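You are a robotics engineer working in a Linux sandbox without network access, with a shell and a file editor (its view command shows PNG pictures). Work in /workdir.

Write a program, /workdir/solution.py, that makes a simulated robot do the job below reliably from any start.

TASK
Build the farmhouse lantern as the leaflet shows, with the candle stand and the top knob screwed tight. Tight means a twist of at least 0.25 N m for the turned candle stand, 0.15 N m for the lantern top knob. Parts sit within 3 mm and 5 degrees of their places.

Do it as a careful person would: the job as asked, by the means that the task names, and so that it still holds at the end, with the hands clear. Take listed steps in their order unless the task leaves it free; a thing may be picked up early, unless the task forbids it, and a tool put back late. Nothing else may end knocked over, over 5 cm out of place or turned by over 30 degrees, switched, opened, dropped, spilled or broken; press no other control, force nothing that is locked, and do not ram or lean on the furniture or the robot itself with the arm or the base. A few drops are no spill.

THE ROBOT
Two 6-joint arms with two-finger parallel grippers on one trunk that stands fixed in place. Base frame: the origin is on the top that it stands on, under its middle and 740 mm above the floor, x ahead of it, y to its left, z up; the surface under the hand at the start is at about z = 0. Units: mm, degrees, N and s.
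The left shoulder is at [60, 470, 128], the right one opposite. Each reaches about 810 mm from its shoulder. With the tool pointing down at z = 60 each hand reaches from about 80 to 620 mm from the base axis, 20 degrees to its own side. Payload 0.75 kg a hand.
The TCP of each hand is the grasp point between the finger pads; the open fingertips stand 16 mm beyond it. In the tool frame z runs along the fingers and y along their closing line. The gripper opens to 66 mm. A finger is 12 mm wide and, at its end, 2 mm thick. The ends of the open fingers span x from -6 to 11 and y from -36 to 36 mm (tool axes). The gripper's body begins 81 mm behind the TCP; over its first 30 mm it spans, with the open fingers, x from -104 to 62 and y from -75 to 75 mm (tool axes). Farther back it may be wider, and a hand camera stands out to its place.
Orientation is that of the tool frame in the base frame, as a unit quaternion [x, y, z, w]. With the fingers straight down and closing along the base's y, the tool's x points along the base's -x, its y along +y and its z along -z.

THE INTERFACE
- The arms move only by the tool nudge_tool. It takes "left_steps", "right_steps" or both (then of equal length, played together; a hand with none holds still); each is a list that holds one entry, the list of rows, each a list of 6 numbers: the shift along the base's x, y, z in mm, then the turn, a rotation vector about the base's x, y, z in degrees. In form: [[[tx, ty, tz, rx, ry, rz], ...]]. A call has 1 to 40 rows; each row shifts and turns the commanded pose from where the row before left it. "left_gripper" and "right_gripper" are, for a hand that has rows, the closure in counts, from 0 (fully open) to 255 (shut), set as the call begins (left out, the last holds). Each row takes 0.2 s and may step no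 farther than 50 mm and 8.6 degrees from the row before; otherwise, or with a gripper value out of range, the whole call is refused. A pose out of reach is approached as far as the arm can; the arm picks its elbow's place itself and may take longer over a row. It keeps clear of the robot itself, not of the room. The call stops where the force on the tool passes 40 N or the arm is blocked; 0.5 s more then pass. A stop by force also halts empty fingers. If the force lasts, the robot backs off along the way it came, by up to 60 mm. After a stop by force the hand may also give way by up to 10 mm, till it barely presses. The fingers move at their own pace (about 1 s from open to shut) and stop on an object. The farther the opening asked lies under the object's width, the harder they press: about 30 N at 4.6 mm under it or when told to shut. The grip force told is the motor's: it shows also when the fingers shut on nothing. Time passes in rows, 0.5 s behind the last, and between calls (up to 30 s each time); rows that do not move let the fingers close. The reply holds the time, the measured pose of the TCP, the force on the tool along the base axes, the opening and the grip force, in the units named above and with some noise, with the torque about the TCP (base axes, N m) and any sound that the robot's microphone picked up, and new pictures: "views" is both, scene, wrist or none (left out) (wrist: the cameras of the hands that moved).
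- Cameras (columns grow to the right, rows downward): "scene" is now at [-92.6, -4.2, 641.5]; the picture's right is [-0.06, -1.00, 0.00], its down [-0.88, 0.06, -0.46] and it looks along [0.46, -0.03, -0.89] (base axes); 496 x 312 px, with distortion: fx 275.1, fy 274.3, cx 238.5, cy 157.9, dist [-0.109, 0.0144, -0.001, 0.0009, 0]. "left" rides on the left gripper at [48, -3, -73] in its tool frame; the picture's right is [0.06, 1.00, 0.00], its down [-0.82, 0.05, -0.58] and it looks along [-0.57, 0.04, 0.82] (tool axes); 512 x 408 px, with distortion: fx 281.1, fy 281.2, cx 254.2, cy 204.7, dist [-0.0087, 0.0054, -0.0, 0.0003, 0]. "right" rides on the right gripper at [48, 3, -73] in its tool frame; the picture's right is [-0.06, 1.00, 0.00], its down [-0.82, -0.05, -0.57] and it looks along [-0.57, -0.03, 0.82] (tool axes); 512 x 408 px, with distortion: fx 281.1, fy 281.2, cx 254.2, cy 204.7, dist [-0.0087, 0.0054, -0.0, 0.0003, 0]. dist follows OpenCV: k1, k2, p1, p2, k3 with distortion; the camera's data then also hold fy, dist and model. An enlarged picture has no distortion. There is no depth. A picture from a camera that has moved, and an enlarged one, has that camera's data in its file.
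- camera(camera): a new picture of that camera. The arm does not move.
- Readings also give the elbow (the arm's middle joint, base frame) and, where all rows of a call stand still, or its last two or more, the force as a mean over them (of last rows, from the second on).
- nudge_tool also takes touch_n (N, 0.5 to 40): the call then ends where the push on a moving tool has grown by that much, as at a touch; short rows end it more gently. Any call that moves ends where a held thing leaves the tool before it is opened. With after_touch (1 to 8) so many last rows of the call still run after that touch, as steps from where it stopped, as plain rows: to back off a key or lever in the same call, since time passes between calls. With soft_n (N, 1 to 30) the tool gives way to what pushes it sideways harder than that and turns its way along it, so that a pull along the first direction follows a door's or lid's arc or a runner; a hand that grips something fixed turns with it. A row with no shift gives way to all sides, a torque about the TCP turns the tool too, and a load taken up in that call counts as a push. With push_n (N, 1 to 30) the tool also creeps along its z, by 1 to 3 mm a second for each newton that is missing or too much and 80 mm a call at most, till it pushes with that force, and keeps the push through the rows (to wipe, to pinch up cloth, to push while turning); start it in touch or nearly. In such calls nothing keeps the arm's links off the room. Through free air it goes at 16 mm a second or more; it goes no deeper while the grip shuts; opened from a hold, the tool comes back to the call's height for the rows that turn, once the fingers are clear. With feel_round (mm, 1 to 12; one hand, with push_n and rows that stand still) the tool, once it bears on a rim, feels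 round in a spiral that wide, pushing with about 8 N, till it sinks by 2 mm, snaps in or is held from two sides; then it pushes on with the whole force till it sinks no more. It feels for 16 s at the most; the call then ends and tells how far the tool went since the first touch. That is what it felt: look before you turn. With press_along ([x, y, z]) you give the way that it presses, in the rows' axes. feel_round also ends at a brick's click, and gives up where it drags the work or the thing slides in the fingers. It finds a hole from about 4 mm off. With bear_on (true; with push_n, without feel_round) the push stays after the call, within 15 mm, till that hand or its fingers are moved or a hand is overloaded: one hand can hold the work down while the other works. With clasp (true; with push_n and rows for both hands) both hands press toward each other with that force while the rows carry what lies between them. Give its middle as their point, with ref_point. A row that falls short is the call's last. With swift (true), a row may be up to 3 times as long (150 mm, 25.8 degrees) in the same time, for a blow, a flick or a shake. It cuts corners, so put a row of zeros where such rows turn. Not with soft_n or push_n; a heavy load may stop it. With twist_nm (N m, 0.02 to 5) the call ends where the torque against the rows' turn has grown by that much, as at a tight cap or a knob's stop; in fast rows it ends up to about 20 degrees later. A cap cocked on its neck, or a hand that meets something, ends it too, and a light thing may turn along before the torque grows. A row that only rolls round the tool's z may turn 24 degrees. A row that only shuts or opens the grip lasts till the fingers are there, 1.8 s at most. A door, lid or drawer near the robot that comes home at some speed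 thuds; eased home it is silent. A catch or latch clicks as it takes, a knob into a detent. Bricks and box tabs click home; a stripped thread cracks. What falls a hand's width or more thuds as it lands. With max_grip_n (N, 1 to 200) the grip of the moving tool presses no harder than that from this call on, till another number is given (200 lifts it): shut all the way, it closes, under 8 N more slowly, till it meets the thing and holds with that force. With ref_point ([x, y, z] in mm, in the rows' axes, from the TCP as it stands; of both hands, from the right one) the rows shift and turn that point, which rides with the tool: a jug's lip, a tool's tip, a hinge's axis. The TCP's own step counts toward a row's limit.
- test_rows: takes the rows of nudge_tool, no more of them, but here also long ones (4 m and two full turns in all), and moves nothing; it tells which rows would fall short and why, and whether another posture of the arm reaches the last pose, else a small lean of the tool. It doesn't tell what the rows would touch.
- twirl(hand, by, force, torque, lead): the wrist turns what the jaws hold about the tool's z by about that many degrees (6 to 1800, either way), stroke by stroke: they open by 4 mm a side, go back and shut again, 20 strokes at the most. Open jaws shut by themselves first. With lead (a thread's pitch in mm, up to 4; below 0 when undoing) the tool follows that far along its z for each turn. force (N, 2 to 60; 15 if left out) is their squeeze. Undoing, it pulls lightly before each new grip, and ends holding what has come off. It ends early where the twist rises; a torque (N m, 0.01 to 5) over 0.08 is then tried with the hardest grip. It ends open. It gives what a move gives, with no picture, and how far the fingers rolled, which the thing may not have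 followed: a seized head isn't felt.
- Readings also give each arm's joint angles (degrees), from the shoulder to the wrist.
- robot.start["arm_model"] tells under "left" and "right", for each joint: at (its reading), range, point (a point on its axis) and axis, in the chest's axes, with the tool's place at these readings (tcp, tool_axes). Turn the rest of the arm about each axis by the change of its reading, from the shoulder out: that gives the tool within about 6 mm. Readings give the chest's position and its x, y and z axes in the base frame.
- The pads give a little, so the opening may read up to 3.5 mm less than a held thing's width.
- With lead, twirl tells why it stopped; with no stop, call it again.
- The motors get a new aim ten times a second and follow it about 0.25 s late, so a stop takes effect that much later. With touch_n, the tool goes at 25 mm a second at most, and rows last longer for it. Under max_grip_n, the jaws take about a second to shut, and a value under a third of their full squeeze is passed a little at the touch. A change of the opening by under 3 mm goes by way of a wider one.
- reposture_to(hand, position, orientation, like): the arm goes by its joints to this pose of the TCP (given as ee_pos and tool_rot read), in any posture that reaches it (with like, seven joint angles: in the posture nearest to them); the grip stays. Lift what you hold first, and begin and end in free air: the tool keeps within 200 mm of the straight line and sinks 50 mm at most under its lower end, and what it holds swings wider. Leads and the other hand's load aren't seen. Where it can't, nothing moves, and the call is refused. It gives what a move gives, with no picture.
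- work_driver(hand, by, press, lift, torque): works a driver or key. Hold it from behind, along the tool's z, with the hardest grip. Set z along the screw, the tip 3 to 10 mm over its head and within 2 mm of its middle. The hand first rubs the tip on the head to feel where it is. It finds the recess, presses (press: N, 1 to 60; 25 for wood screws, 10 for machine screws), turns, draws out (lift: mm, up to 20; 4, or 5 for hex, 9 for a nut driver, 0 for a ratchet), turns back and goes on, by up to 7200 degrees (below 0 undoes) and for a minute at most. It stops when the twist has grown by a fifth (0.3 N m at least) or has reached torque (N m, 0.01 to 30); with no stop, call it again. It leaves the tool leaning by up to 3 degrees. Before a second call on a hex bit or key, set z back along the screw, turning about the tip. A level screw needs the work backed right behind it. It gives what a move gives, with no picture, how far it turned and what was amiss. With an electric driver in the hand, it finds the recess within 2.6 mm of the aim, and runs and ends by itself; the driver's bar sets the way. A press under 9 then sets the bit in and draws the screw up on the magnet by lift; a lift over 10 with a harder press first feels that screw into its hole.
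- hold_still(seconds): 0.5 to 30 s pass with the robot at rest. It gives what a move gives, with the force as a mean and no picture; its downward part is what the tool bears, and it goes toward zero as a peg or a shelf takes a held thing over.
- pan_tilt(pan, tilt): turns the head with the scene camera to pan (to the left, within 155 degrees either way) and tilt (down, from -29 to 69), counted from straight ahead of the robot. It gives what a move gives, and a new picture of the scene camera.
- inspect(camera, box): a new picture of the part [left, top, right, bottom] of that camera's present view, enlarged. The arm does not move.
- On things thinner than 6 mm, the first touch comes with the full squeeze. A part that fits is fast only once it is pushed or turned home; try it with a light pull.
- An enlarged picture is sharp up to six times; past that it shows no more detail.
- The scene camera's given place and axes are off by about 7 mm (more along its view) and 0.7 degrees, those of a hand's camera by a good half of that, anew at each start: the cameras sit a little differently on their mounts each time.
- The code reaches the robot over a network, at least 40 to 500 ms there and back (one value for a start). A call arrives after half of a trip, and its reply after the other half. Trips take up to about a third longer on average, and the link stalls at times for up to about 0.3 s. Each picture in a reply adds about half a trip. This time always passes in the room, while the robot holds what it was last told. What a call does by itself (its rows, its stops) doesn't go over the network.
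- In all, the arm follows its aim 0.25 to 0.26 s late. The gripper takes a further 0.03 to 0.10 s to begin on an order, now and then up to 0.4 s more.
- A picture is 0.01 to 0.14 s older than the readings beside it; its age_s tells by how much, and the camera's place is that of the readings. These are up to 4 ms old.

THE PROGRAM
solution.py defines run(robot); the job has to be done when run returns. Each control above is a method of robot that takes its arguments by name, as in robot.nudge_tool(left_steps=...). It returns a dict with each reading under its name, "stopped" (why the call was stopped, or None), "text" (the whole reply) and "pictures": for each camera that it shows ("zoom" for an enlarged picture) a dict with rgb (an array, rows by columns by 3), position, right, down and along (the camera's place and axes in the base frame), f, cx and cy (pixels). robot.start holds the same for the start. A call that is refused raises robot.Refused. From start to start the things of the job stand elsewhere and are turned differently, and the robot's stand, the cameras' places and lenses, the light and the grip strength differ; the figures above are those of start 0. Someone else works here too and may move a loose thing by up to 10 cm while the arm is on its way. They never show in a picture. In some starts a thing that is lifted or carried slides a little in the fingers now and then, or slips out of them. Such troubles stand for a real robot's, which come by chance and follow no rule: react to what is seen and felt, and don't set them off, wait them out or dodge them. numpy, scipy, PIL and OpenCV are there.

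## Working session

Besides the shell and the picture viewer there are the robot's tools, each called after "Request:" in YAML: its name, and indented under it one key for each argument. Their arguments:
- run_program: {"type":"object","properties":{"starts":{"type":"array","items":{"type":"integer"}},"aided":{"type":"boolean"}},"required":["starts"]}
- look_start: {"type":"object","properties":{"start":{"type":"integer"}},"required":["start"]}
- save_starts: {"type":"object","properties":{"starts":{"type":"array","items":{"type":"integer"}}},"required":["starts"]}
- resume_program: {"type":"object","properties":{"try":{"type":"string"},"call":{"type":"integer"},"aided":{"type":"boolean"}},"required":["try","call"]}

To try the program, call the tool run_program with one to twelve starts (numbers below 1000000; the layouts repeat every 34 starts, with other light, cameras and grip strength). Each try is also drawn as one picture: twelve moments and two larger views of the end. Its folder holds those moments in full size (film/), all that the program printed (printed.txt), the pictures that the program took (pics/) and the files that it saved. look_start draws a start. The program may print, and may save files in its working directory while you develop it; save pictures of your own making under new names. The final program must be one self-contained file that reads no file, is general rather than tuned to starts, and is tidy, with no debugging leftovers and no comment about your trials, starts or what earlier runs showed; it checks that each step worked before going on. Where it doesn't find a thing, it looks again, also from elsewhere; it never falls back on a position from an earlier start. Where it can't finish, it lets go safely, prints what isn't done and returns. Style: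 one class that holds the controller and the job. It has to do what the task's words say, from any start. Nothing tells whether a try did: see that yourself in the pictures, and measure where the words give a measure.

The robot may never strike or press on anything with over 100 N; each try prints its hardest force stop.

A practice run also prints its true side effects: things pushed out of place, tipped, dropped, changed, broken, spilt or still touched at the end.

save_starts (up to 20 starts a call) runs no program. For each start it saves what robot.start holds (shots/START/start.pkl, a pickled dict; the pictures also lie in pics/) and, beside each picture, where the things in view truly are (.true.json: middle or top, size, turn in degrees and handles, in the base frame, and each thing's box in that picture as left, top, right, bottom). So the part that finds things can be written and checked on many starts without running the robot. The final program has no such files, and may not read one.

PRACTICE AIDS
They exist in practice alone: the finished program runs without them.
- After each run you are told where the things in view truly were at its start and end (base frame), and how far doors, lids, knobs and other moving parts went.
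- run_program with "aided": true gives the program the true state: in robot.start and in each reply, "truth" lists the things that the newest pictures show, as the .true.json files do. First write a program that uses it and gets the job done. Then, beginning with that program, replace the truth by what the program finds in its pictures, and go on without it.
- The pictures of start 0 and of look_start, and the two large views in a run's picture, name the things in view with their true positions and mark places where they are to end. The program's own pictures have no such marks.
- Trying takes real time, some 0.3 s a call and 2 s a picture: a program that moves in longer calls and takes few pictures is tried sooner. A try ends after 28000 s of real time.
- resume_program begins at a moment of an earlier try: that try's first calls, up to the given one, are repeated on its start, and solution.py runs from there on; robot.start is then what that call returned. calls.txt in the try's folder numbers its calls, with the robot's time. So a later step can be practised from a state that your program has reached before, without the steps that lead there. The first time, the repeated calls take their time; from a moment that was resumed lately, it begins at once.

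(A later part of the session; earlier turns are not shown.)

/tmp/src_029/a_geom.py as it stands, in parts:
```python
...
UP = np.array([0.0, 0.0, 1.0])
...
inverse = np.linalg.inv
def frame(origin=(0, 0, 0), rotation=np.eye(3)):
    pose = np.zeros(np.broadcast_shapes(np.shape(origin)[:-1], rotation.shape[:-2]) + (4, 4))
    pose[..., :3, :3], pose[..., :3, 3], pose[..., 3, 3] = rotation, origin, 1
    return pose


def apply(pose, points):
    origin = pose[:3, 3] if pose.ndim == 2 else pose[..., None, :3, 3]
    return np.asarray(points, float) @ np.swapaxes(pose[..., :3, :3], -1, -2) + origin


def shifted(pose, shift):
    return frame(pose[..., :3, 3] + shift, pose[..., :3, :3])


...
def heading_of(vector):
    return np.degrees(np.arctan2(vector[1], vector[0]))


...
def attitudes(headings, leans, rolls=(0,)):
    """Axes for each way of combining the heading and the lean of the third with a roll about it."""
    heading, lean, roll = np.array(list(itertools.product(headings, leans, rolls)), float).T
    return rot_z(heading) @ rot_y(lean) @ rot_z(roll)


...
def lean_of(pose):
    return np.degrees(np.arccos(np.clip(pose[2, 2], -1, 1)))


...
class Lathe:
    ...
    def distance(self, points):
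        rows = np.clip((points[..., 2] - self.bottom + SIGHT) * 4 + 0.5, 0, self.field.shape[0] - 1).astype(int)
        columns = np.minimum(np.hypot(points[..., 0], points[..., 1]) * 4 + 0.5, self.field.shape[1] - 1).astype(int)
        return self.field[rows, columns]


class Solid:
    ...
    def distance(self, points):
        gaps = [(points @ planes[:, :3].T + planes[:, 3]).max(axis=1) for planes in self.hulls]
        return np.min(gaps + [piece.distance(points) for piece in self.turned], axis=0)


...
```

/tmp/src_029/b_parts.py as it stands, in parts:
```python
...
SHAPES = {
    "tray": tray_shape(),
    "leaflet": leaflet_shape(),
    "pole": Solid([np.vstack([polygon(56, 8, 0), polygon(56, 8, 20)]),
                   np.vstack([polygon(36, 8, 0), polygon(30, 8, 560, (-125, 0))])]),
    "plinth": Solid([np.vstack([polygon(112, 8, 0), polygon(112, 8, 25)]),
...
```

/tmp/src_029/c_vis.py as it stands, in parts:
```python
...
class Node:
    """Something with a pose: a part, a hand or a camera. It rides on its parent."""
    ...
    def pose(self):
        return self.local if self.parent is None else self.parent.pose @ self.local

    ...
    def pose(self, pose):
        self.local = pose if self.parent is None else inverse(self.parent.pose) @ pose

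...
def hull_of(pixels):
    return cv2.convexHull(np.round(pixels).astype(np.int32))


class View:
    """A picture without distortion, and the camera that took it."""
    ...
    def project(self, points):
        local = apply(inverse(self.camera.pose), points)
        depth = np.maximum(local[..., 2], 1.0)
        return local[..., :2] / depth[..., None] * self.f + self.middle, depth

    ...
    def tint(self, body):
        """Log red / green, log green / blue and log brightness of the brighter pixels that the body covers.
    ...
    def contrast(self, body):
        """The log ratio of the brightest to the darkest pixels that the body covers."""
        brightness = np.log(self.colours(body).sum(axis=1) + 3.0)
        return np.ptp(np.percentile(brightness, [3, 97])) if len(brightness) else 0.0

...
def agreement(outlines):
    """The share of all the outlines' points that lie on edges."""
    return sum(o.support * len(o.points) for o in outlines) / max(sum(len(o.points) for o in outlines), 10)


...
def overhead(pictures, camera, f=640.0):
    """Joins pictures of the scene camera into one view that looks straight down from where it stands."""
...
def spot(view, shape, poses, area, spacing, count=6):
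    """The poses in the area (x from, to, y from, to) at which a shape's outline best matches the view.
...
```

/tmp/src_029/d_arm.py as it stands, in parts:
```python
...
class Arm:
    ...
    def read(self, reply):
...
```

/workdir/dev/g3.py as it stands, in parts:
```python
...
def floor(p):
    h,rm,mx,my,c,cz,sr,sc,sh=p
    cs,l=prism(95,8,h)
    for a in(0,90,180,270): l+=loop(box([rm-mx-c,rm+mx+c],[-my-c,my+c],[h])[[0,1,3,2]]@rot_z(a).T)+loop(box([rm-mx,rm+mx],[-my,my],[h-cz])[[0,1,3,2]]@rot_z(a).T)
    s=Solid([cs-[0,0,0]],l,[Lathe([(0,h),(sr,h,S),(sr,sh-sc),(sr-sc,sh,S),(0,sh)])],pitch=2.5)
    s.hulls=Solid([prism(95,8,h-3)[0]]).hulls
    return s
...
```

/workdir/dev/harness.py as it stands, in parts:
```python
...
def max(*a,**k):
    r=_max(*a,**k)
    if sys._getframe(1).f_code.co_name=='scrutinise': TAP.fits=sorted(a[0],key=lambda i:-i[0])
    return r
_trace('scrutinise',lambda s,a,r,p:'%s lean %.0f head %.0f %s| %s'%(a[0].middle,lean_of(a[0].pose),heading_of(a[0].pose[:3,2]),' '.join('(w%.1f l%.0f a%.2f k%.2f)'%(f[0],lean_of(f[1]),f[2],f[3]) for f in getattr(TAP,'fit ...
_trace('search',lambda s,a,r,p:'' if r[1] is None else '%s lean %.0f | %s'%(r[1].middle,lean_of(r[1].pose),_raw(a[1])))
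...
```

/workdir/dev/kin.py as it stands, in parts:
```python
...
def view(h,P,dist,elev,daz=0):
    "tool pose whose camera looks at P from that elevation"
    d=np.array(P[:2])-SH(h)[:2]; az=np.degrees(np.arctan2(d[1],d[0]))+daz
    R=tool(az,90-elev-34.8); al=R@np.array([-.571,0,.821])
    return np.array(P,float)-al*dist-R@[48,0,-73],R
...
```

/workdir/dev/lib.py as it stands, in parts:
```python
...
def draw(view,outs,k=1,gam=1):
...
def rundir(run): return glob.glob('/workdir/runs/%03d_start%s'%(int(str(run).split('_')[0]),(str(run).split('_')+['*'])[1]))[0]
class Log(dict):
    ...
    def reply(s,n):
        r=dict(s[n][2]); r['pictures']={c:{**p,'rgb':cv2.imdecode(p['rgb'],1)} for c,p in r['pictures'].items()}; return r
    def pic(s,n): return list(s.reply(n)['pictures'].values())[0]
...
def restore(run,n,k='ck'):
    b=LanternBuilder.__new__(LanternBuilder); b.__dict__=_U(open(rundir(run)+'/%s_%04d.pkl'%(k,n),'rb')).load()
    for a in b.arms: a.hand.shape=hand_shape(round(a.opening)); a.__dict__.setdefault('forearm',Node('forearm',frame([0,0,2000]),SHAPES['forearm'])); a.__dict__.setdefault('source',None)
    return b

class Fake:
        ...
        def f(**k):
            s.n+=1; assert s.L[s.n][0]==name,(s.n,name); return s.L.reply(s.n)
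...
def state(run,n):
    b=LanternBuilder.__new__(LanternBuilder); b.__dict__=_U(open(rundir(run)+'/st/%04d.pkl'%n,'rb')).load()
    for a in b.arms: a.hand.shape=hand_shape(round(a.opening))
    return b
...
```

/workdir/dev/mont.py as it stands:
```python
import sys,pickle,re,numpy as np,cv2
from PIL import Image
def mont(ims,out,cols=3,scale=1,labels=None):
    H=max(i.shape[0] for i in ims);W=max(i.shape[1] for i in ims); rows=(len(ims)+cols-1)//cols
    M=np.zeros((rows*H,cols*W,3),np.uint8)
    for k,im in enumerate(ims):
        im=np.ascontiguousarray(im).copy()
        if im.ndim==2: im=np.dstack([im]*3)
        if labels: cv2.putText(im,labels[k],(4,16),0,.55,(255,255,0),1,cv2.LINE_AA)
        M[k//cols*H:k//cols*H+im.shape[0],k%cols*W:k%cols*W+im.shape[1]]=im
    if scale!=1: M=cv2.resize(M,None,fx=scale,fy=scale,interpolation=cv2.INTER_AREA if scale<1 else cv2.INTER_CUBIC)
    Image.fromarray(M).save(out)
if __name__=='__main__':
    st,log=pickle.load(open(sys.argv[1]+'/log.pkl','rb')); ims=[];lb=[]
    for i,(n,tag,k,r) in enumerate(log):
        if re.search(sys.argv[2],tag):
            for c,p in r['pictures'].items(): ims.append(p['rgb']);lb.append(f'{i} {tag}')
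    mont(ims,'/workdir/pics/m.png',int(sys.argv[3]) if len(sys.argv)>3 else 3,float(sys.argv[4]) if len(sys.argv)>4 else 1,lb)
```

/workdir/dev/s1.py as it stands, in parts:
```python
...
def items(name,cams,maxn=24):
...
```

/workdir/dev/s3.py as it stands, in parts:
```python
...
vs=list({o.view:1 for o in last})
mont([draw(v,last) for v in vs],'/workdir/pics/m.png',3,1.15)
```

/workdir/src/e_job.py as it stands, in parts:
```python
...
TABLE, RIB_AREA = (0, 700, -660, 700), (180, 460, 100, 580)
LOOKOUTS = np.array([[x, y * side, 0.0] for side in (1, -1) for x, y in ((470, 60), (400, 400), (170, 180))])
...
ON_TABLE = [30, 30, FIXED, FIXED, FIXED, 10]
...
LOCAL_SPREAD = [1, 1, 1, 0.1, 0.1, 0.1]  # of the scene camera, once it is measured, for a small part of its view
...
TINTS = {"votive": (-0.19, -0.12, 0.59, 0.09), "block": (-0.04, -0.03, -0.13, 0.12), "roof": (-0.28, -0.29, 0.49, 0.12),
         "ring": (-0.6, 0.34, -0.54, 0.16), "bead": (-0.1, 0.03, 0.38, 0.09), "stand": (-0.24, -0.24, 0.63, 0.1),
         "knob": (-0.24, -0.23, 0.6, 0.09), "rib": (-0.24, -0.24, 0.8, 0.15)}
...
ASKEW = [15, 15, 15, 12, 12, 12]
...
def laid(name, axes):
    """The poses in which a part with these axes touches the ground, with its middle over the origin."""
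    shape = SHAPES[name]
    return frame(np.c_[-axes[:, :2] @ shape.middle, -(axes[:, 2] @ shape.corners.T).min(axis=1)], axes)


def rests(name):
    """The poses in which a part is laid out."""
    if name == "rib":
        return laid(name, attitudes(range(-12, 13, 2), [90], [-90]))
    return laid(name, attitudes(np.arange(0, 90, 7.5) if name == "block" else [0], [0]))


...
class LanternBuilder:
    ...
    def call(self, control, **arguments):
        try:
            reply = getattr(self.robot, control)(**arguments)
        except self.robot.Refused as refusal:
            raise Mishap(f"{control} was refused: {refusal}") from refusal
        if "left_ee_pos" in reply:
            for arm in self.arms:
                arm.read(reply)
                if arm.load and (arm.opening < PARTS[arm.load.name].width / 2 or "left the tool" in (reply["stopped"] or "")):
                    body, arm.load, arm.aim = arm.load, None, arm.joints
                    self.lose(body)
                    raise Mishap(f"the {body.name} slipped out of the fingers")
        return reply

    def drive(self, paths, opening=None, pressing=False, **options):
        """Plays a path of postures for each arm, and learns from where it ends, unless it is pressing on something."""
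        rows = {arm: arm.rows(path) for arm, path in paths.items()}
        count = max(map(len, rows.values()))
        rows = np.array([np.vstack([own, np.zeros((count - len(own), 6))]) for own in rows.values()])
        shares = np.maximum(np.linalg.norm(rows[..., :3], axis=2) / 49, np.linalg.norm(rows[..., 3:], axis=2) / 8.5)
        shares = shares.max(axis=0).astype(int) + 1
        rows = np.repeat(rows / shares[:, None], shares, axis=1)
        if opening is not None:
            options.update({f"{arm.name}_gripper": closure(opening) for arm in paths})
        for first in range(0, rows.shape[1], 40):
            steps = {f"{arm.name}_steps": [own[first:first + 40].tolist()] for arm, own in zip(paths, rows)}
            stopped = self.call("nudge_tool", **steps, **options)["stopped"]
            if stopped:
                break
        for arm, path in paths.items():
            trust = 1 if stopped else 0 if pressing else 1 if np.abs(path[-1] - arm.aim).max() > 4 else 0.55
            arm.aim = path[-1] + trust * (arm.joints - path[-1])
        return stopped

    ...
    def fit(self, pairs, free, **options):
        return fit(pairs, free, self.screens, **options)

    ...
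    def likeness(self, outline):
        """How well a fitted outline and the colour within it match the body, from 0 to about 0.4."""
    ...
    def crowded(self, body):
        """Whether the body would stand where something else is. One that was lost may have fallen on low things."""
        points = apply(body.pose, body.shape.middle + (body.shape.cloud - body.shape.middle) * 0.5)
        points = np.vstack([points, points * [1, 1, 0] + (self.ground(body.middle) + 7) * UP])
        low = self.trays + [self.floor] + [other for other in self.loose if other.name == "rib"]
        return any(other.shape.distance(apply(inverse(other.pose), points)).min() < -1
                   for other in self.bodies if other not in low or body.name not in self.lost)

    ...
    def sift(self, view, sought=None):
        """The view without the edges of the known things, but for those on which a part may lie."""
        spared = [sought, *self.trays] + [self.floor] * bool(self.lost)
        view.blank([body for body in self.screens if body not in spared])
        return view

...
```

```bash
cd /workdir; cat > dev/r1.py <<'E'
from lib import *
import time
run,n=sys.argv[1],int(sys.argv[2]); c=np.array(eval(sys.argv[3]),float)
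b=state(run,n); L=Log(run); b.robot=Fake(L,n+1)
body=min([x for x in b.loose if x.name=='rib'],key=lambda x:np.linalg.norm(x.middle-c))
print('guess',body.middle)
# the close views, from the log
views=[]
for k in range(n+1,n+12):
    name=L[k][0]
    if name=='nudge_tool':
        r=L.reply(k)
        for a in b.arms: a.bias=np.zeros(6); a.read(r)
    elif name=='inspect' and L[k][1]['camera']!='scene' and len(views)<3:
        a=[a for a in b.arms if a.name==L[k][1]['camera']][0]
        v=View(L.pic(k),Node(a.name,a.camera.pose)); views.append(b.sift(v,body))
from scipy.spatial import ConvexHull
P=SHAPES['rib'].corners[:,[0,2]]; h=ConvexHull(P)
for e,s in zip(h.equations,h.simplices):
    if np.linalg.norm(P[s[0]]-P[s[1]])>14: print(P[s[0]],P[s[1]],np.degrees(np.arctan2(e[1],e[0])).round(1))
res=[]
cams={v.camera:v.camera.pose for v in views}
for nm,lean,roll in(('arch',74,180),('back',110,0),('back',104,0),('back',116,0),('flat',90,90),('flat',90,-90)):
    poses=laid('rib',attitudes(range(0,360,4),[lean],[roll])); t=time.time()
    poses=shifted(poses,4*UP)
    for v in views[:2]:
        for g in spot(v,SHAPES['rib'],poses,(c[0]-50,c[0]+50,c[1]-50,c[1]+50),100,2):
            for node,p in {**cams,body:g}.items(): node.pose=p
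            o=fit([(v,body) for v in views],{body:ASKEW,**dict.fromkeys(cams,LOCAL_SPREAD)},b.bodies,reach=15)
            w=agreement(o)*sum(x.strength*np.sqrt(len(x.points)) for x in o)
            res.append((w,nm,body.pose,agreement(o),[x.view.camera.pose for x in o]))
            print(nm,lean,'w %.1f a %.2f k %.2f'%(w,agreement(o),np.mean([b.likeness(x) for x in o])),body.middle,'lean %.0f head %.0f'%(lean_of(body.pose),heading_of(body.pose[:3,2])),body.pose[2,:3])
    print(time.time()-t)
w,nm,p,a,cp=max(res,key=lambda r:r[0]); body.pose=p
for v,q in zip(views,cp): v.camera.pose=q
o=fit([(v,body) for v in views],{body:ASKEW},b.bodies,widths=(.6,))
cv2.imwrite('pics/m.png',np.hstack([draw(v,o,1.25) for v in views])[...,::-1])
E
cd dev; time python3 - <<'E'
import sys,os
os.chdir('/workdir'); sys.path.insert(0,'/workdir/dev'); sys.argv=['x','029_17','482','(298,487,15)']; exec(open('/workdir/dev/r1.py').read())
E
```

```text
guess [296.76 488.07  12.  ]
[-6.25  2.1 ] [-62.65 182.6 ] -162.6
[ 6.25 27.  ] [6.25 2.1 ] -0.0
[-6.95 90.  ] [-14.55 110.  ] 20.8
[-23.15 130.  ] [-14.55 110.  ] 23.3
[-23.15 130.  ] [-51.  193.9] 23.5
[ 5.35 40.  ] [ 2.55 56.  ] 9.9
[-1.35 72.  ] [ 2.55 56.  ] 13.7
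[-1.35 72.  ] [-6.95 90.  ] 17.3
arch 74 w 9.8 a 0.63 k 0.39 [301.02 492.56  14.38] lean 73 head 25 [ 0.94 -0.2   0.28]
arch 74 w 7.2 a 0.51 k 0.35 [285.07 484.42  20.32] lean 70 head -147 [0.92 0.19 0.34]
arch 74 w 9.7 a 0.62 k 0.39 [301.04 492.57  14.34] lean 73 head 25 [ 0.94 -0.2   0.28]
arch 74 w 8.1 a 0.58 k 0.35 [285.63 484.8   21.72] lean 69 head -147 [0.92 0.19 0.35]
1.3667311668395996
back 110 w 4.6 a 0.35 k 0.33 [291.35 484.73  15.68] lean 109 head -150 [-0.94  0.06 -0.33]
back 110 w 4.5 a 0.38 k 0.31 [261.64 469.02  22.9 ] lean 112 head 27 [-0.93 -0.05 -0.37]
back 110 w 4.3 a 0.32 k 0.34 [291.99 485.16  17.12] lean 111 head 28 [-0.93 -0.04 -0.37]
back 110 w 4.2 a 0.33 k 0.33 [283.34 479.79  13.06] lean 110 head -150 [-0.94  0.08 -0.34]
1.3497459888458252
back 104 w 4.7 a 0.35 k 0.34 [296.26 486.69  12.72] lean 105 head -150 [-0.96  0.08 -0.26]
back 104 w 4.4 a 0.38 k 0.31 [253.95 465.67  25.49] lean 109 head 27 [-0.95 -0.02 -0.32]
back 104 w 4.5 a 0.34 k 0.33 [290.29 483.78  13.95] lean 107 head -150 [-0.95  0.07 -0.29]
back 104 w 2.6 a 0.28 k 0.26 [244.56 461.59  14.16] lean 103 head 26 [-0.97 -0.01 -0.23]
1.041682481765747
back 116 w 4.3 a 0.34 k 0.33 [289.9  483.72  18.07] lean 114 head -151 [-0.91  0.06 -0.41]
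back 116 w 5.5 a 0.42 k 0.34 [274.65 475.48  24.27] lean 116 head 28 [-0.9  -0.05 -0.44]
back 116 w 5.5 a 0.42 k 0.33 [281.3  479.25  23.82] lean 116 head 28 [-0.9  -0.03 -0.43]
back 116 w 4.9 a 0.39 k 0.31 [295.6  487.3   25.59] lean 118 head 31 [-0.88  0.03 -0.48]
1.073047399520874
flat 90 w 2.1 a 0.26 k 0.20 [301.19 494.88  11.28] lean 90 head -132 [-0.02  1.   -0.  ]
flat 90 w 1.5 a 0.22 k 0.17 [330.83 511.24  10.02] lean 91 head -128 [-0.05  1.   -0.02]
flat 90 w 1.8 a 0.25 k 0.18 [320.03 505.48  16.11] lean 89 head -127 [-0.03  1.    0.01]
flat 90 w 1.8 a 0.25 k 0.19 [308.76 499.34   9.43] lean 90 head -132 [0.01 1.   0.  ]
1.224097490310669
flat 90 w 1.7 a 0.25 k 0.18 [295.01 491.82   6.34] lean 92 head 4 [-0.06 -1.   -0.03]
flat 90 w 1.5 a 0.22 k 0.17 [333.34 499.74   7.96] lean 92 head -176 [-0.03 -1.   -0.04]
flat 90 w 2.0 a 0.26 k 0.19 [286.16 487.29  17.26] lean 91 head 5 [-0.05 -1.   -0.02]
flat 90 w 2.1 a 0.27 k 0.20 [304.79 495.     3.87] lean 92 head 7 [-0.07 -1.   -0.03]
1.0319533348083496
real	0m8.134s
user	0m7.861s
sys	0m0.148s
```

View /workdir/pics/m.png

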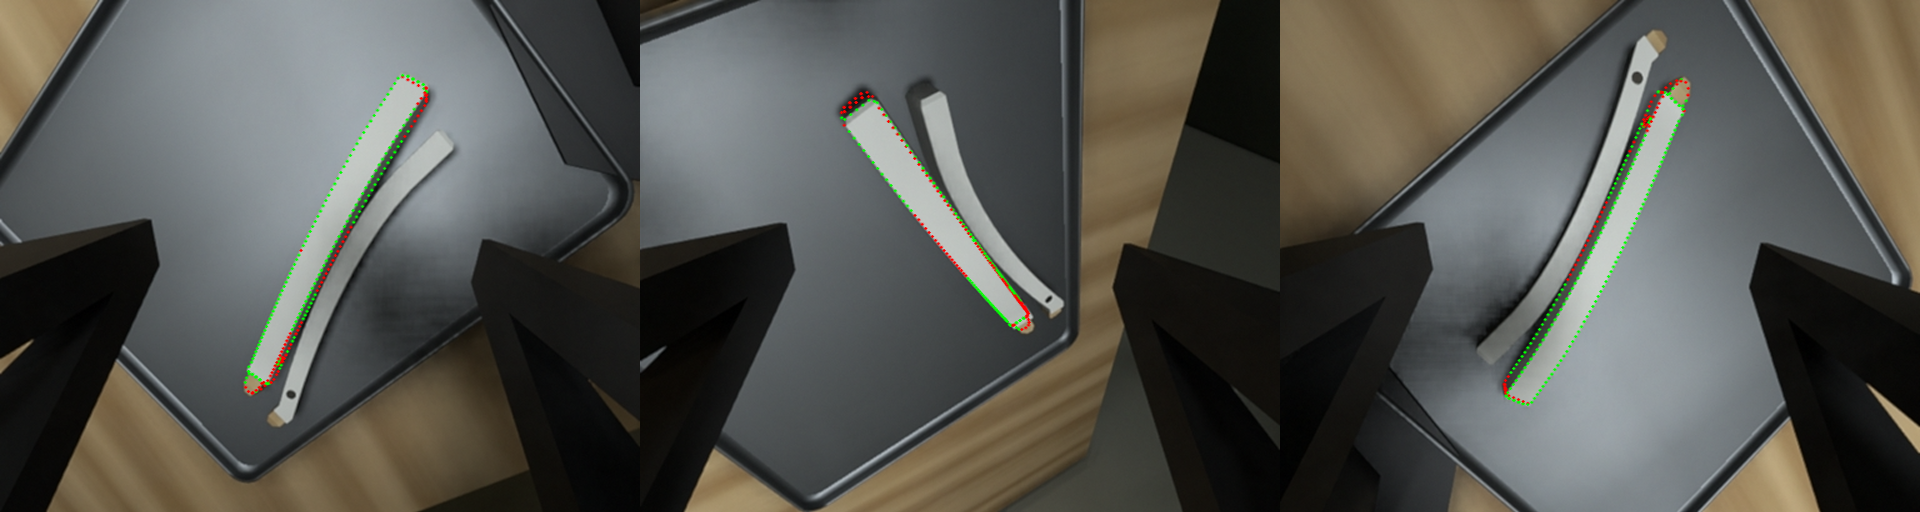

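```bash
cd /workdir; cat dev/ed.py; grep -h ' grip left 0' runs/029_start2*/trace.txt | awk '{print $NF}' | tr '\n' ' ' | cut -c1-900; echo; cat dev/x9.py; sed -n '/^def frame/,/^def attitudes/p' src/a_geom.py | head -90
```

```text
def sub(f,a,b):
    f='/workdir/src/'+[x for x in __import__('os').listdir('/workdir/src') if x.startswith(f)][0]
    s=open(f).read(); assert s.count(a)==1,(f,s.count(a),a[:80]); open(f,'w').write(s.replace(a,b))
def method(f,name,new):
    "replaces a method of the builder"
    import re
    f='/workdir/src/'+[x for x in __import__('os').listdir('/workdir/src') if x.startswith(f)][0]
    s=open(f).read(); m=list(re.finditer(r'^    def %s\(.*?(?=^    def |^    @|^    # ---|^\S|\Z)'%name,s,re.S|re.M)); assert len(m)==1,(name,len(m))
    open(f,'w').write(s[:m[0].start()]+(new.strip('\n')+'\n\n' if new else '')+s[m[0].end():])
33.1) 33.1) 32.9) 33.2) 33.1) 32.8) 32.6) 32.5) 32.9) 32.7) 33.3) 32.9) 32.6) 32.8) 32.6) 33.2) 32.5) 33.5) 33.1) 33.4) 23.7) 23.3) 23.7) 23.8) 23.5) 24.2) 24.3) 24.4) 24.0) 24.0) 24.4) 24.2) 24.5) 23.7) 24.2) 23.4) 24.1) 23.5) 23.8) 24.3) 24.7) 23.6) 23.9) 24.8) 24.2) 23.7) 23.6) 23.7) 23.8) 23.7) 23.5) 23.7) 23.9) 24.2) 24.0) 24.1) 24.2) 23.8) 23.6) 23.7) 24.5) 26.8) 26.6) 26.5) 26.7) 27.1) 26.9) 27.0) 27.4) 26.8) 

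FLOORS={0: [384.0, 6.0], 1: [392.0, -12.0], 2: [287.0, 127.0], 3: [180.0, -90.0], 4: [303.0, 66.0], 5: [333.0, 87.0], 6: [311.0, 9.0], 7: [368.0, 125.0], 8: [404.0, 39.0], 9: [263.0, 11.0], 10: [334.0, 93.0], 11: [379.0, 90.0], 12: [393.0, -23.0], 13: [389.0, 54.0], 14: [344.0, 146.0], 15: [372.0, -6.0], 16: [233.0, 89.0]}
def layout(b):
    if 'K' in globals(): return K
    return -1
def scrutiny(b):
    "every part as if it were lost, and then the best false finds"
    for body in list(b.loose)[3:]:
        p=body.pose; b.lost[body.name]=body.middle
        try: b.scrutinise(body)
        except Mishap as e: TAP.say('SCR failed',e)
        TAP.say('SCR',body.name,step_between(p,body.pose)); body.pose=p; b.lost.clear()
    b.clear_hands(); view=b.sift(b.overview()[0])
    for name in ('chimney','dish','ring','knob','bead','votive'):
        b.lost[name]=b.floor.place; like,body=b.search(view,name)
        if body:
            try: TAP.say('FALSE',name,like,b.scrutinise(body))
            except Mishap as e: TAP.say('SCR failed',e)
        b.lost.clear()
    b.clear_hands()
def drops(b,names,seed):
    rng=np.random.default_rng(seed)
    for name in names:
        if time.time()-TAP.t0>2000: break
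        try:
            body=next((x for x in b.loose if x.name==name),None)
            if body is None: continue
            z={'dish':29,'stand':33,'votive':73,'chimney':80,'block':193,'roof':212,'ring':215,'bead':230,'knob':250}.get(name)
            seats=b.seats('rib') if z is None else [Node(name,frame(z*UP),parent=b.floor)]
            cost,arm,grasp,seat=b.best_carry(body,seats)
            if arm is None: continue
            b.pick(arm,body,grasp); b.lift(arm); turns=symmetries(name)
            seat.local=seat.local@turns[b.put_costs(arm,body,seat.pose,turns@inverse(body.local)).argmin()]
            path=arm.paced(b.route(arm,arm.joints_for(b.holding(arm,seat,PARTS[name].clear+19)),arm.opening),.8)
            k=max(int(rng.uniform(.0,.4)*len(path)),1); b.drive({arm:path[:k]})
            TAP.say('DROP',name,'from',body.place,'lean %.0f'%lean_of(body.pose),k,len(path))
            arm.load=None; b.drive({arm:path[k:k+6]},min(arm.opening+9,66)); b.lose(body); arm.aim=arm.joints
        except Mishap as e: TAP.say('DROP failed',name,e)
        for attempt in range(3):
            try:
                b.clear_hands(); b.look_at_floor(); b.resurvey(); b.scout()
                if not attempt: TAP.say('LANDED',name,_raw(name))
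                found=[x for x in b.loose if x.name==name]
                if not found or b.missing(name): break
                body=found[-1]; spots=b.spots(body,5)
                cost,arm,grasp,seat=b.best_carry(body,[Node(name,p) for p in spots])
                if arm is None:
                    cost,arm,grasp,seat=b.best_carry(body,seats); TAP.say('NO SPOT',name,cost)
                    if arm is None: break
                    b.pick(arm,body,grasp); TAP.say('GRIPPED',name); b.release(arm,body); body.attach(None); b.clear_hands(); break
                b.pick(arm,body,grasp); b.lift(arm); b.set_down(arm,[seat.pose]); b.clear_hands(); b.picture_of(b.scene,[body]); TAP.say('RIGHTED',name,body.middle,_raw(name)); break
            except Mishap as e: TAP.say('RETRY',name,e)
        b.lost.pop(name,None); b.ghosts=[]
        if b.missing(name): b.fixtures.append(Node(name,frame([2000,0,0]),SHAPES[name]))
def main(b):
    k=layout(b)
    if 'K' not in globals():
        c=TAP.truth['floor'][0]['centre'][:2]; k=next((k for k in FLOORS if np.linalg.norm(np.subtract(FLOORS[k],c))<1.5),-1)
    if k in(7,8,10): b.prepare()
    if k==7: scrutiny(b); drops(b,['rib','votive','knob','rib','block','bead','stand','chimney'],1)
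    elif k==8: drops(b,['bead','rib','chimney','stand','knob','rib','votive','block','roof','dish','ring'],2)
    elif k==10: drops(b,['rib','block','ring','rib','knob','chimney','bead','votive','stand','rib','roof'],3)
    else: b.build(); print('undone',b.undone())
def frame(origin=(0, 0, 0), rotation=np.eye(3)):
    pose = np.zeros(np.broadcast_shapes(np.shape(origin)[:-1], rotation.shape[:-2]) + (4, 4))
    pose[..., :3, :3], pose[..., :3, 3], pose[..., 3, 3] = rotation, origin, 1
    return pose


def apply(pose, points):
    origin = pose[:3, 3] if pose.ndim == 2 else pose[..., None, :3, 3]
    return np.asarray(points, float) @ np.swapaxes(pose[..., :3, :3], -1, -2) + origin


def shifted(pose, shift):
    return frame(pose[..., :3, 3] + shift, pose[..., :3, :3])


def stepped(pose, step):
    """The pose after a shift and a turn about its own origin, both in the outer axes."""
    return frame(pose[..., :3, 3] + step[:3], turn(step[3:]) @ pose[..., :3, :3])


def step_between(start, end):
    return np.r_[end[:3, 3] - start[:3, 3], turn_of(end[:3, :3] @ start[:3, :3].T)]


def heading_of(vector):
    return np.degrees(np.arctan2(vector[1], vector[0]))


def level(angle):
    return np.array([np.cos(np.radians(angle)), np.sin(np.radians(angle)), 0.0])


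def attitudes(headings, leans, rolls=(0,)):
```

```bash
cd /workdir; grep -h ' grip left 0' runs/029_start2*/trace.txt | awk '{print $(NF-1)}' | tr '\n' ' ' | cut -c1-500; echo; grep -n "def tool" -A6 src/a_geom.py;  grep -n "def turn" -A4 src/a_geom.py; grep -n "^def lean_of" -A3 src/a_geom.py; grep -E "knob" runs/029_start19/trace.txt | head -20 | cut -c1-220; ls runs/029_start19/ov | head -30 | tr '\n' ' '
```

```text
(3.3, (56.6, (57.2, (56.4, (56.1, (56.7, (56.9, (55.7, (12.4, (56.3, (12.7, (13.0, (56.4, (13.1, (56.6, (12.6, (57.1, (21.3, (22.5, (53.9, (56.6, (57.4, (56.4, (56.4, (56.5, (56.8, (12.9, (13.3, (57.2, (12.5, (57.0, (56.9, (13.1, (54.7, (30.0, (29.7, (29.9, (30.3, (30.2, (30.5, (30.3, (29.9, (56.7, (56.1, (56.8, (56.2, (57.2, (56.3, (12.8, (56.8, (12.6, (57.1, (13.0, (13.1, (56.9, (13.2, (57.3, (54.9, (22.2, (30.6, (30.1, (57.2, (56.5, (56.2, (56.9, (57.2, (56.6, (48.3, (13.0, (13.1, 

25:def turn(vector):
26-    return cv2.Rodrigues(np.radians(np.asarray(vector, float)))[0]
27-
28-
29:def turn_of(rotation):
30-    return Rotation.from_matrix(rotation).as_rotvec(degrees=True)
31-
32-
33-def spin(axis, angle):
91:def lean_of(pose):
92-    return np.degrees(np.arccos(np.clip(pose[2, 2], -1, 1)))
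93-
94-
  14     6s search . knob -> (0.07,knob) [0 calls 1.3s] [ 108.2 -154.4   24.3] lean 0 | [192.0, 566.0, 24.0] y-132.0 t0
  14     6s survey 0 58 ->  [14 calls 22.5s] rib[305. 404.  12.]/90 rib[302. 356.  12.]/90 rib[323. 448.  12.]/90 rib[327. 496.  12.]/90 stan[ 377. -255.   31.]/0 roof[  73. -256.    9.]/0 bloc[ 233. -162.   14.]/0 voti[
  59   190s search . knob -> (0.02,knob) [0 calls 0.6s] [ 742.5 -470.7   20.3] lean 0 | [192.0, 566.0, 24.0] y-132.0 t0
  61   195s search . knob -> (0.06,knob) [0 calls 0.8s] [385.1 484.4  24.3] lean 0 | [192.0, 566.0, 24.0] y-132.0 t0
  63   200s search . knob -> (0.17,knob) [0 calls 0.7s] [149.7 343.9  24.3] lean 0 | [192.0, 566.0, 24.0] y-132.0 t0
  67   210s scrutinise knob -> False [4 calls 0.4s] [147.7 348.3  24.3] lean 0 head -132 (w1.5 l0 a0.50 k0.08)| [192.0, 566.0, 24.0] y-132.0 t0
  70   221s search . knob -> (0.04,knob) [0 calls 0.5s] [251.5 333.6  24.3] lean 0 | [192.0, 566.0, 24.0] y-132.0 t0
  72   226s search . knob -> (0.11,knob) [0 calls 0.6s] [ 351.5 -334.    24.3] lean 0 | [192.0, 566.0, 24.0] y-132.0 t0
  78   242s scrutinise knob -> False [6 calls 0.8s] [ 355.3 -330.5   24.3] lean 0 head 6 (w0.0 l0 a0.24 k0.00)| [192.0, 566.0, 24.0] y-132.0 t0
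  80   247s search . knob -> (0.11,knob) [0 calls 1.1s] [ 100.6 -274.    20.3] lean 0 | [192.0, 566.0, 24.0] y-132.0 t0
  86   262s scrutinise knob -> False [6 calls 0.8s] [  97.1 -276.7   20.3] lean 0 head -24 (w1.2 l0 a0.54 k0.05)| [192.0, 566.0, 24.0] y-132.0 t0
  86   262s scout ->  [29 calls 7.2s] rib[305. 404.  12.]/90 rib[302. 356.  12.]/90 rib[323. 448.  12.]/90 rib[327. 496.  12.]/90 stan[ 377. -255.   31.]/0 roof[  73. -256.    9.]/0 bloc[ 233. -162.   14.]/0 voti[501. -7
 735  1784s work_on knob MISHAP the knob was not found 
 738  1794s search_seats knob ->  [0 calls 0.0s] 
 750  1794s search . knob -> (0.07,knob) [0 calls 1.0s] [ 107.8 -154.6   24.3] lean 0 | [192.0, 566.0, 24.0] y-132.0 t0
 750  1794s resurvey ->  [12 calls 2.0s]  MISSING ['knob']
 752  1808s search . knob -> (0.23,knob) [0 calls 0.4s] [ 526.8 -533.    20.3] lean 0 | [192.0, 566.0, 24.0] y-132.0 t0
 760  1835s scrutinise knob -> False [8 calls 0.4s] [ 538.2 -527.8   20.3] lean 0 head 135 (w0.5 l0 a0.33 k0.01)| [192.0, 566.0, 24.0] y-132.0 t0
 764  1850s search . knob -> (0.06,knob) [0 calls 0.3s] [531.8 201.7  20.3] lean 0 | [192.0, 566.0, 24.0] y-132.0 t0
 766  1856s search . knob -> (0.02,knob) [0 calls 0.3s] [459.3 359.   20.3] lean 0 | [192.0, 566.0, 24.0] y-132.0 t0
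0014.jpg 0016.jpg 0017.jpg 0019.jpg 0020.jpg 0023.jpg 0025.jpg 0027.jpg 0029.jpg 0031.jpg 0034.jpg 0036.jpg 0039.jpg 0042.jpg 0044.jpg 0046.jpg 0048.jpg 0050.jpg 0052.jpg 0054.jpg 0057.jpg 0059.jpg 0061.jpg 0063.jpg 0065.jpg 0067.jpg 0070.jpg 0072.jpg 0074.jpg 0076.jpg 
```

```bash
cd /workdir; sed -n 33,56p src/a_geom.py; cat > /tmp/k1.py <<'E'
import sys; sys.path.insert(0,'/workdir/dev')
from lib import *
L=Log('029_19'); b=restore('029_19',sorted(int(f[-8:-4]) for f in glob.glob(rundir('029_19')+'/ck_*'))[0])
pics=[L.pic(n) for n in range(1,15) if L[n][0]=='inspect']
v=overhead(pics,b.scene); im=v.rgb.copy()
px=v.project(np.array([192.,566,24]))[0]; cv2.circle(im,tuple(px.astype(int)),30,(255,0,0),1)
for l in LOOKOUTS: cv2.circle(im,tuple(v.project(l)[0].astype(int)),4,(0,255,0),-1)
cv2.imwrite('/workdir/pics/m.png',im[...,::-1]); print(im.shape)
E
python3 /tmp/k1.py
```

```text
def spin(axis, angle):
    """The rotation about one of the three axes; a stack of them for a stack of angles."""
    cos, sin = np.cos(np.radians(angle)), np.sin(np.radians(angle))
    i, j = (axis + 1) % 3, (axis + 2) % 3
    rotation = np.zeros(np.shape(angle) + (3, 3))
    rotation[..., axis, axis] = 1
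    rotation[..., i, i] = rotation[..., j, j] = cos
    rotation[..., j, i], rotation[..., i, j] = sin, -sin
    return rotation


rot_x, rot_y, rot_z = (functools.partial(spin, axis) for axis in range(3))
inverse = np.linalg.inv


def frame(origin=(0, 0, 0), rotation=np.eye(3)):
    pose = np.zeros(np.broadcast_shapes(np.shape(origin)[:-1], rotation.shape[:-2]) + (4, 4))
    pose[..., :3, :3], pose[..., :3, 3], pose[..., 3, 3] = rotation, origin, 1
    return pose


def apply(pose, points):
    origin = pose[:3, 3] if pose.ndim == 2 else pose[..., None, :3, 3]
    return np.asarray(points, float) @ np.swapaxes(pose[..., :3, :3], -1, -2) + origin
(832, 1536, 3)
```

View /workdir/pics/m.png

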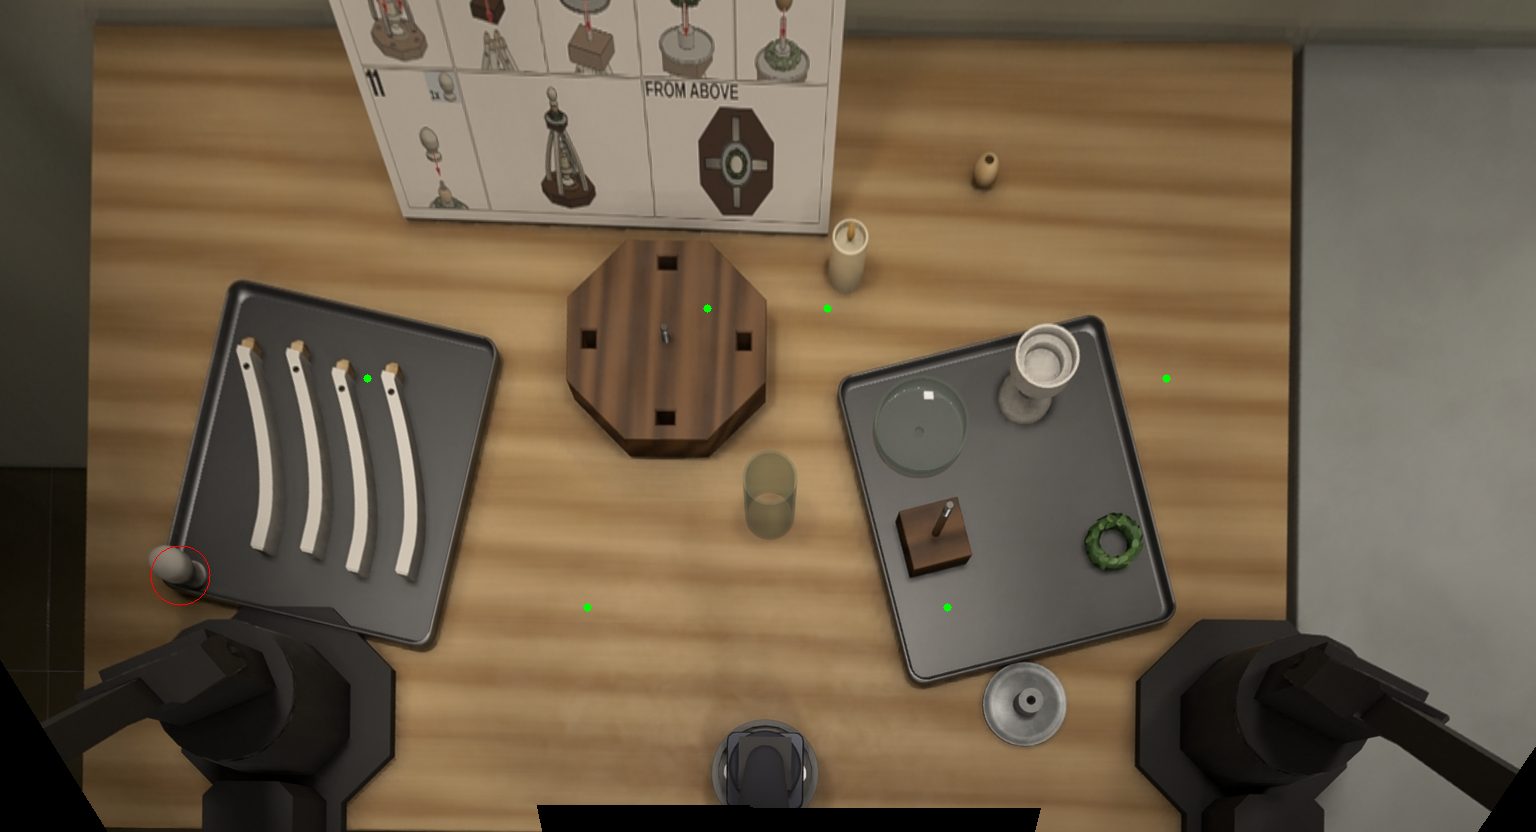

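```bash
cd /workdir; cat >> /tmp/k1.py <<'E'
b.built=[b.floor]; b.loose=[x for x in b.loose if x.name!='knob']
print([(x.name,x.place) for x in b.fixtures])
for a in b.arms: a.read(L.reply(2)) if 'left_ee_pos' in L[2][2] else None
for blank in (0,1):
    v=overhead(pics,b.scene)
    if blank: b.sift(v)
    k=Node('knob',frame([190,570,4]),SHAPES['knob']); k.pivot=k.shape.middle
    o=fit([(v,k)],{k:ON_TABLE},reach=10,widths=(2.5,1.2,.6))[0]
    print(k.place,o.strength,o.support,len(o.points),b.likeness(o),b.crowded(k),v.tint(k)-b.casts['scene'],TINTS['knob'],v.contrast(k))
    print([apply(p,k.shape.middle).round() for p in spot(v,k.shape,rests('knob'),TABLE,70,20)])
E
python3 /tmp/k1.py; grep -n "def tint" -B1 -A28 src/c_vis.py
```

```text
(832, 1536, 3)
[('pole', array([0., 0., 0.])), ('plinth', array([ 60., 470.,   0.])), ('plinth', array([  60., -470.,    0.])), ('leaflet', array([552.82, 150.79,   0.  ])), ('tray', array([303.64, 419.8 ,   0.  ])), ('tray', array([ 264.31, -235.03,    0.  ]))]
[200.1  569.77   4.  ] 0.2546986937522888 0.7701863354037267 161 0.16334382556210147 True [-0.26 -0.23  0.32] (-0.24, -0.23, 0.6, 0.09) 2.24001433656186
[array([203., 575.,  20.]), array([510., -80.,  20.]), array([  74., -259.,   20.]), array([ 109., -154.,   20.]), array([493., -77.,  20.]), array([141., 342.,  20.]), array([ 394., -263.,   20.]), array([ 221., -332.,   20.]), array([12.,  2., 20.]), array([ 36., -62.,  20.]), array([ 598., -215.,   20.]), array([572., 293.,  20.]), array([113., 513.,  20.]), array([252.,   2.,  20.]), array([216., 597.,  20.]), array([ 101., -509.,   20.]), array([608.,  30.,  20.]), array([  92., -380.,   20.]), array([584., 187.,  20.]), array([447., 176.,  20.])]
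[200.1  569.77   4.  ] 0.1327347457408905 0.7701863354037267 161 0.08512568649219887 True [-0.26 -0.23  0.32] (-0.24, -0.23, 0.6, 0.09) 2.24001433656186
[array([ 109., -154.,   20.]), array([141., 342.,  20.]), array([203., 575.,  20.]), array([65., 75., 20.]), array([358., -90.,  20.]), array([  3., -77.,  20.]), array([577., 383.,  20.]), array([  36., -126.,   20.]), array([ 165., -369.,   20.]), array([  42., -259.,   20.]), array([263., -74.,  20.]), array([ 234., -327.,   20.]), array([271.,  42.,  20.]), array([381.,   6.,  20.]), array([ 72., 335.,  20.]), array([285., 603.,  20.]), array([ 137., -255.,   20.]), array([ 342., -119.,   20.]), array([405., 279.,  20.]), array([ 381., -356.,   20.])]
105-
106:    def tint(self, body):
107-        """Log red / green, log green / blue and log brightness of the brighter pixels that the body covers.
108-
109-        Of foliage, the greener pixels count instead."""
110-        colours = np.log(self.colours(body) + 1.0)
111-        if not len(colours):
112-            return np.zeros(3)
113-        order = np.argsort(colours @ ([-1, 1, 0] if body.shape.rough else [1, 1, 1]))
114-        logs = np.median(colours[order[int(0.6 * len(colours)):]], axis=0)
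115-        return np.r_[-np.diff(logs), logs.mean()]
116-
117-    def contrast(self, body):
118-        """The log ratio of the brightest to the darkest pixels that the body covers."""
119-        brightness = np.log(self.colours(body).sum(axis=1) + 3.0)
120-        return np.ptp(np.percentile(brightness, [3, 97])) if len(brightness) else 0.0
121-
122-    def blank(self, bodies):
123-        """Takes the edges that these bodies account for out of further searches."""
124-        mask = np.zeros(self.size[::-1], np.uint8)
125-        for pixels, depths in (self.project(apply(body.pose, piece)) for body in bodies for piece in body.shape.pieces):
126-            if depths.min() > 10:
127-                cv2.fillConvexPoly(mask, hull_of(pixels), 1)
128-                cv2.polylines(mask, [hull_of(pixels)], True, 1, int(np.clip(4 * self.f / depths.mean(), 4, 24)))
129-        for strength in self.strengths():
130-            strength[mask > 0] = 0
131-
132-    def strengths(self):
133-        """For each of twelve directions, how clearly an edge runs across it, from 0 to 1."""
134-        if self._strengths is None:
```

```bash
cd /workdir; cat >> /tmp/k1.py <<'E'
im=v.rgb.copy()
print([(a.name,a.joints) for a in b.arms])
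for a in b.arms: a.read({**L.reply(2),**{}}) if 0 else None
for body in b.screens:
    if body.name in('plinth','pole','tray','forearm','hand','left','right') or 'hand' in body.name:
        for piece in body.shape.pieces:
            px,d=v.project(apply(body.pose,piece))
            if d.min()>10: cv2.polylines(im,[hull_of(px)],True,(0,255,0),1)
    pts=apply(k.pose,k.shape.middle+(k.shape.cloud-k.shape.middle)*.5)
    print(body.name,body.shape.distance(apply(inverse(body.pose),pts)).min().round(1),end='; ')
print([ (o['name'],o['centre'],o['yaw']) for o in L[0][2]['truth'] if 'tray' in o['name'] or 'floor' in o['name']],b.floor.place)
cv2.imwrite('/workdir/pics/m.png',im[250:,:,::-1])
E
python3 /tmp/k1.py | tail -2
```

```text
[('left', array([ 21.69, -36.23, 101.44,  -4.81, 105.44,  20.  ])), ('right', array([-21.98, -36.01, 100.76,   4.82, 106.03, -20.4 ]))]
pole 505.9; plinth 49.8; plinth 919.9; leaflet 359.7; tray 0.2; tray 653.1; rib 147.1; rib 192.6; rib 100.4; rib 52.8; stand 31.6; roof 32.0; block 29.8; votive 29.8; chimney 29.8; ring 30.4; bead 30.4; floor 29.8; left 272.5; forearm 434.9; right 996.5; forearm 971.3; [('lantern floor', [414.0, 99.0, 22.0], 0.0), ('lantern parts tray', [276.0, -233.0, 7.0], -75.0)] [414.47  96.5    0.  ]
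```

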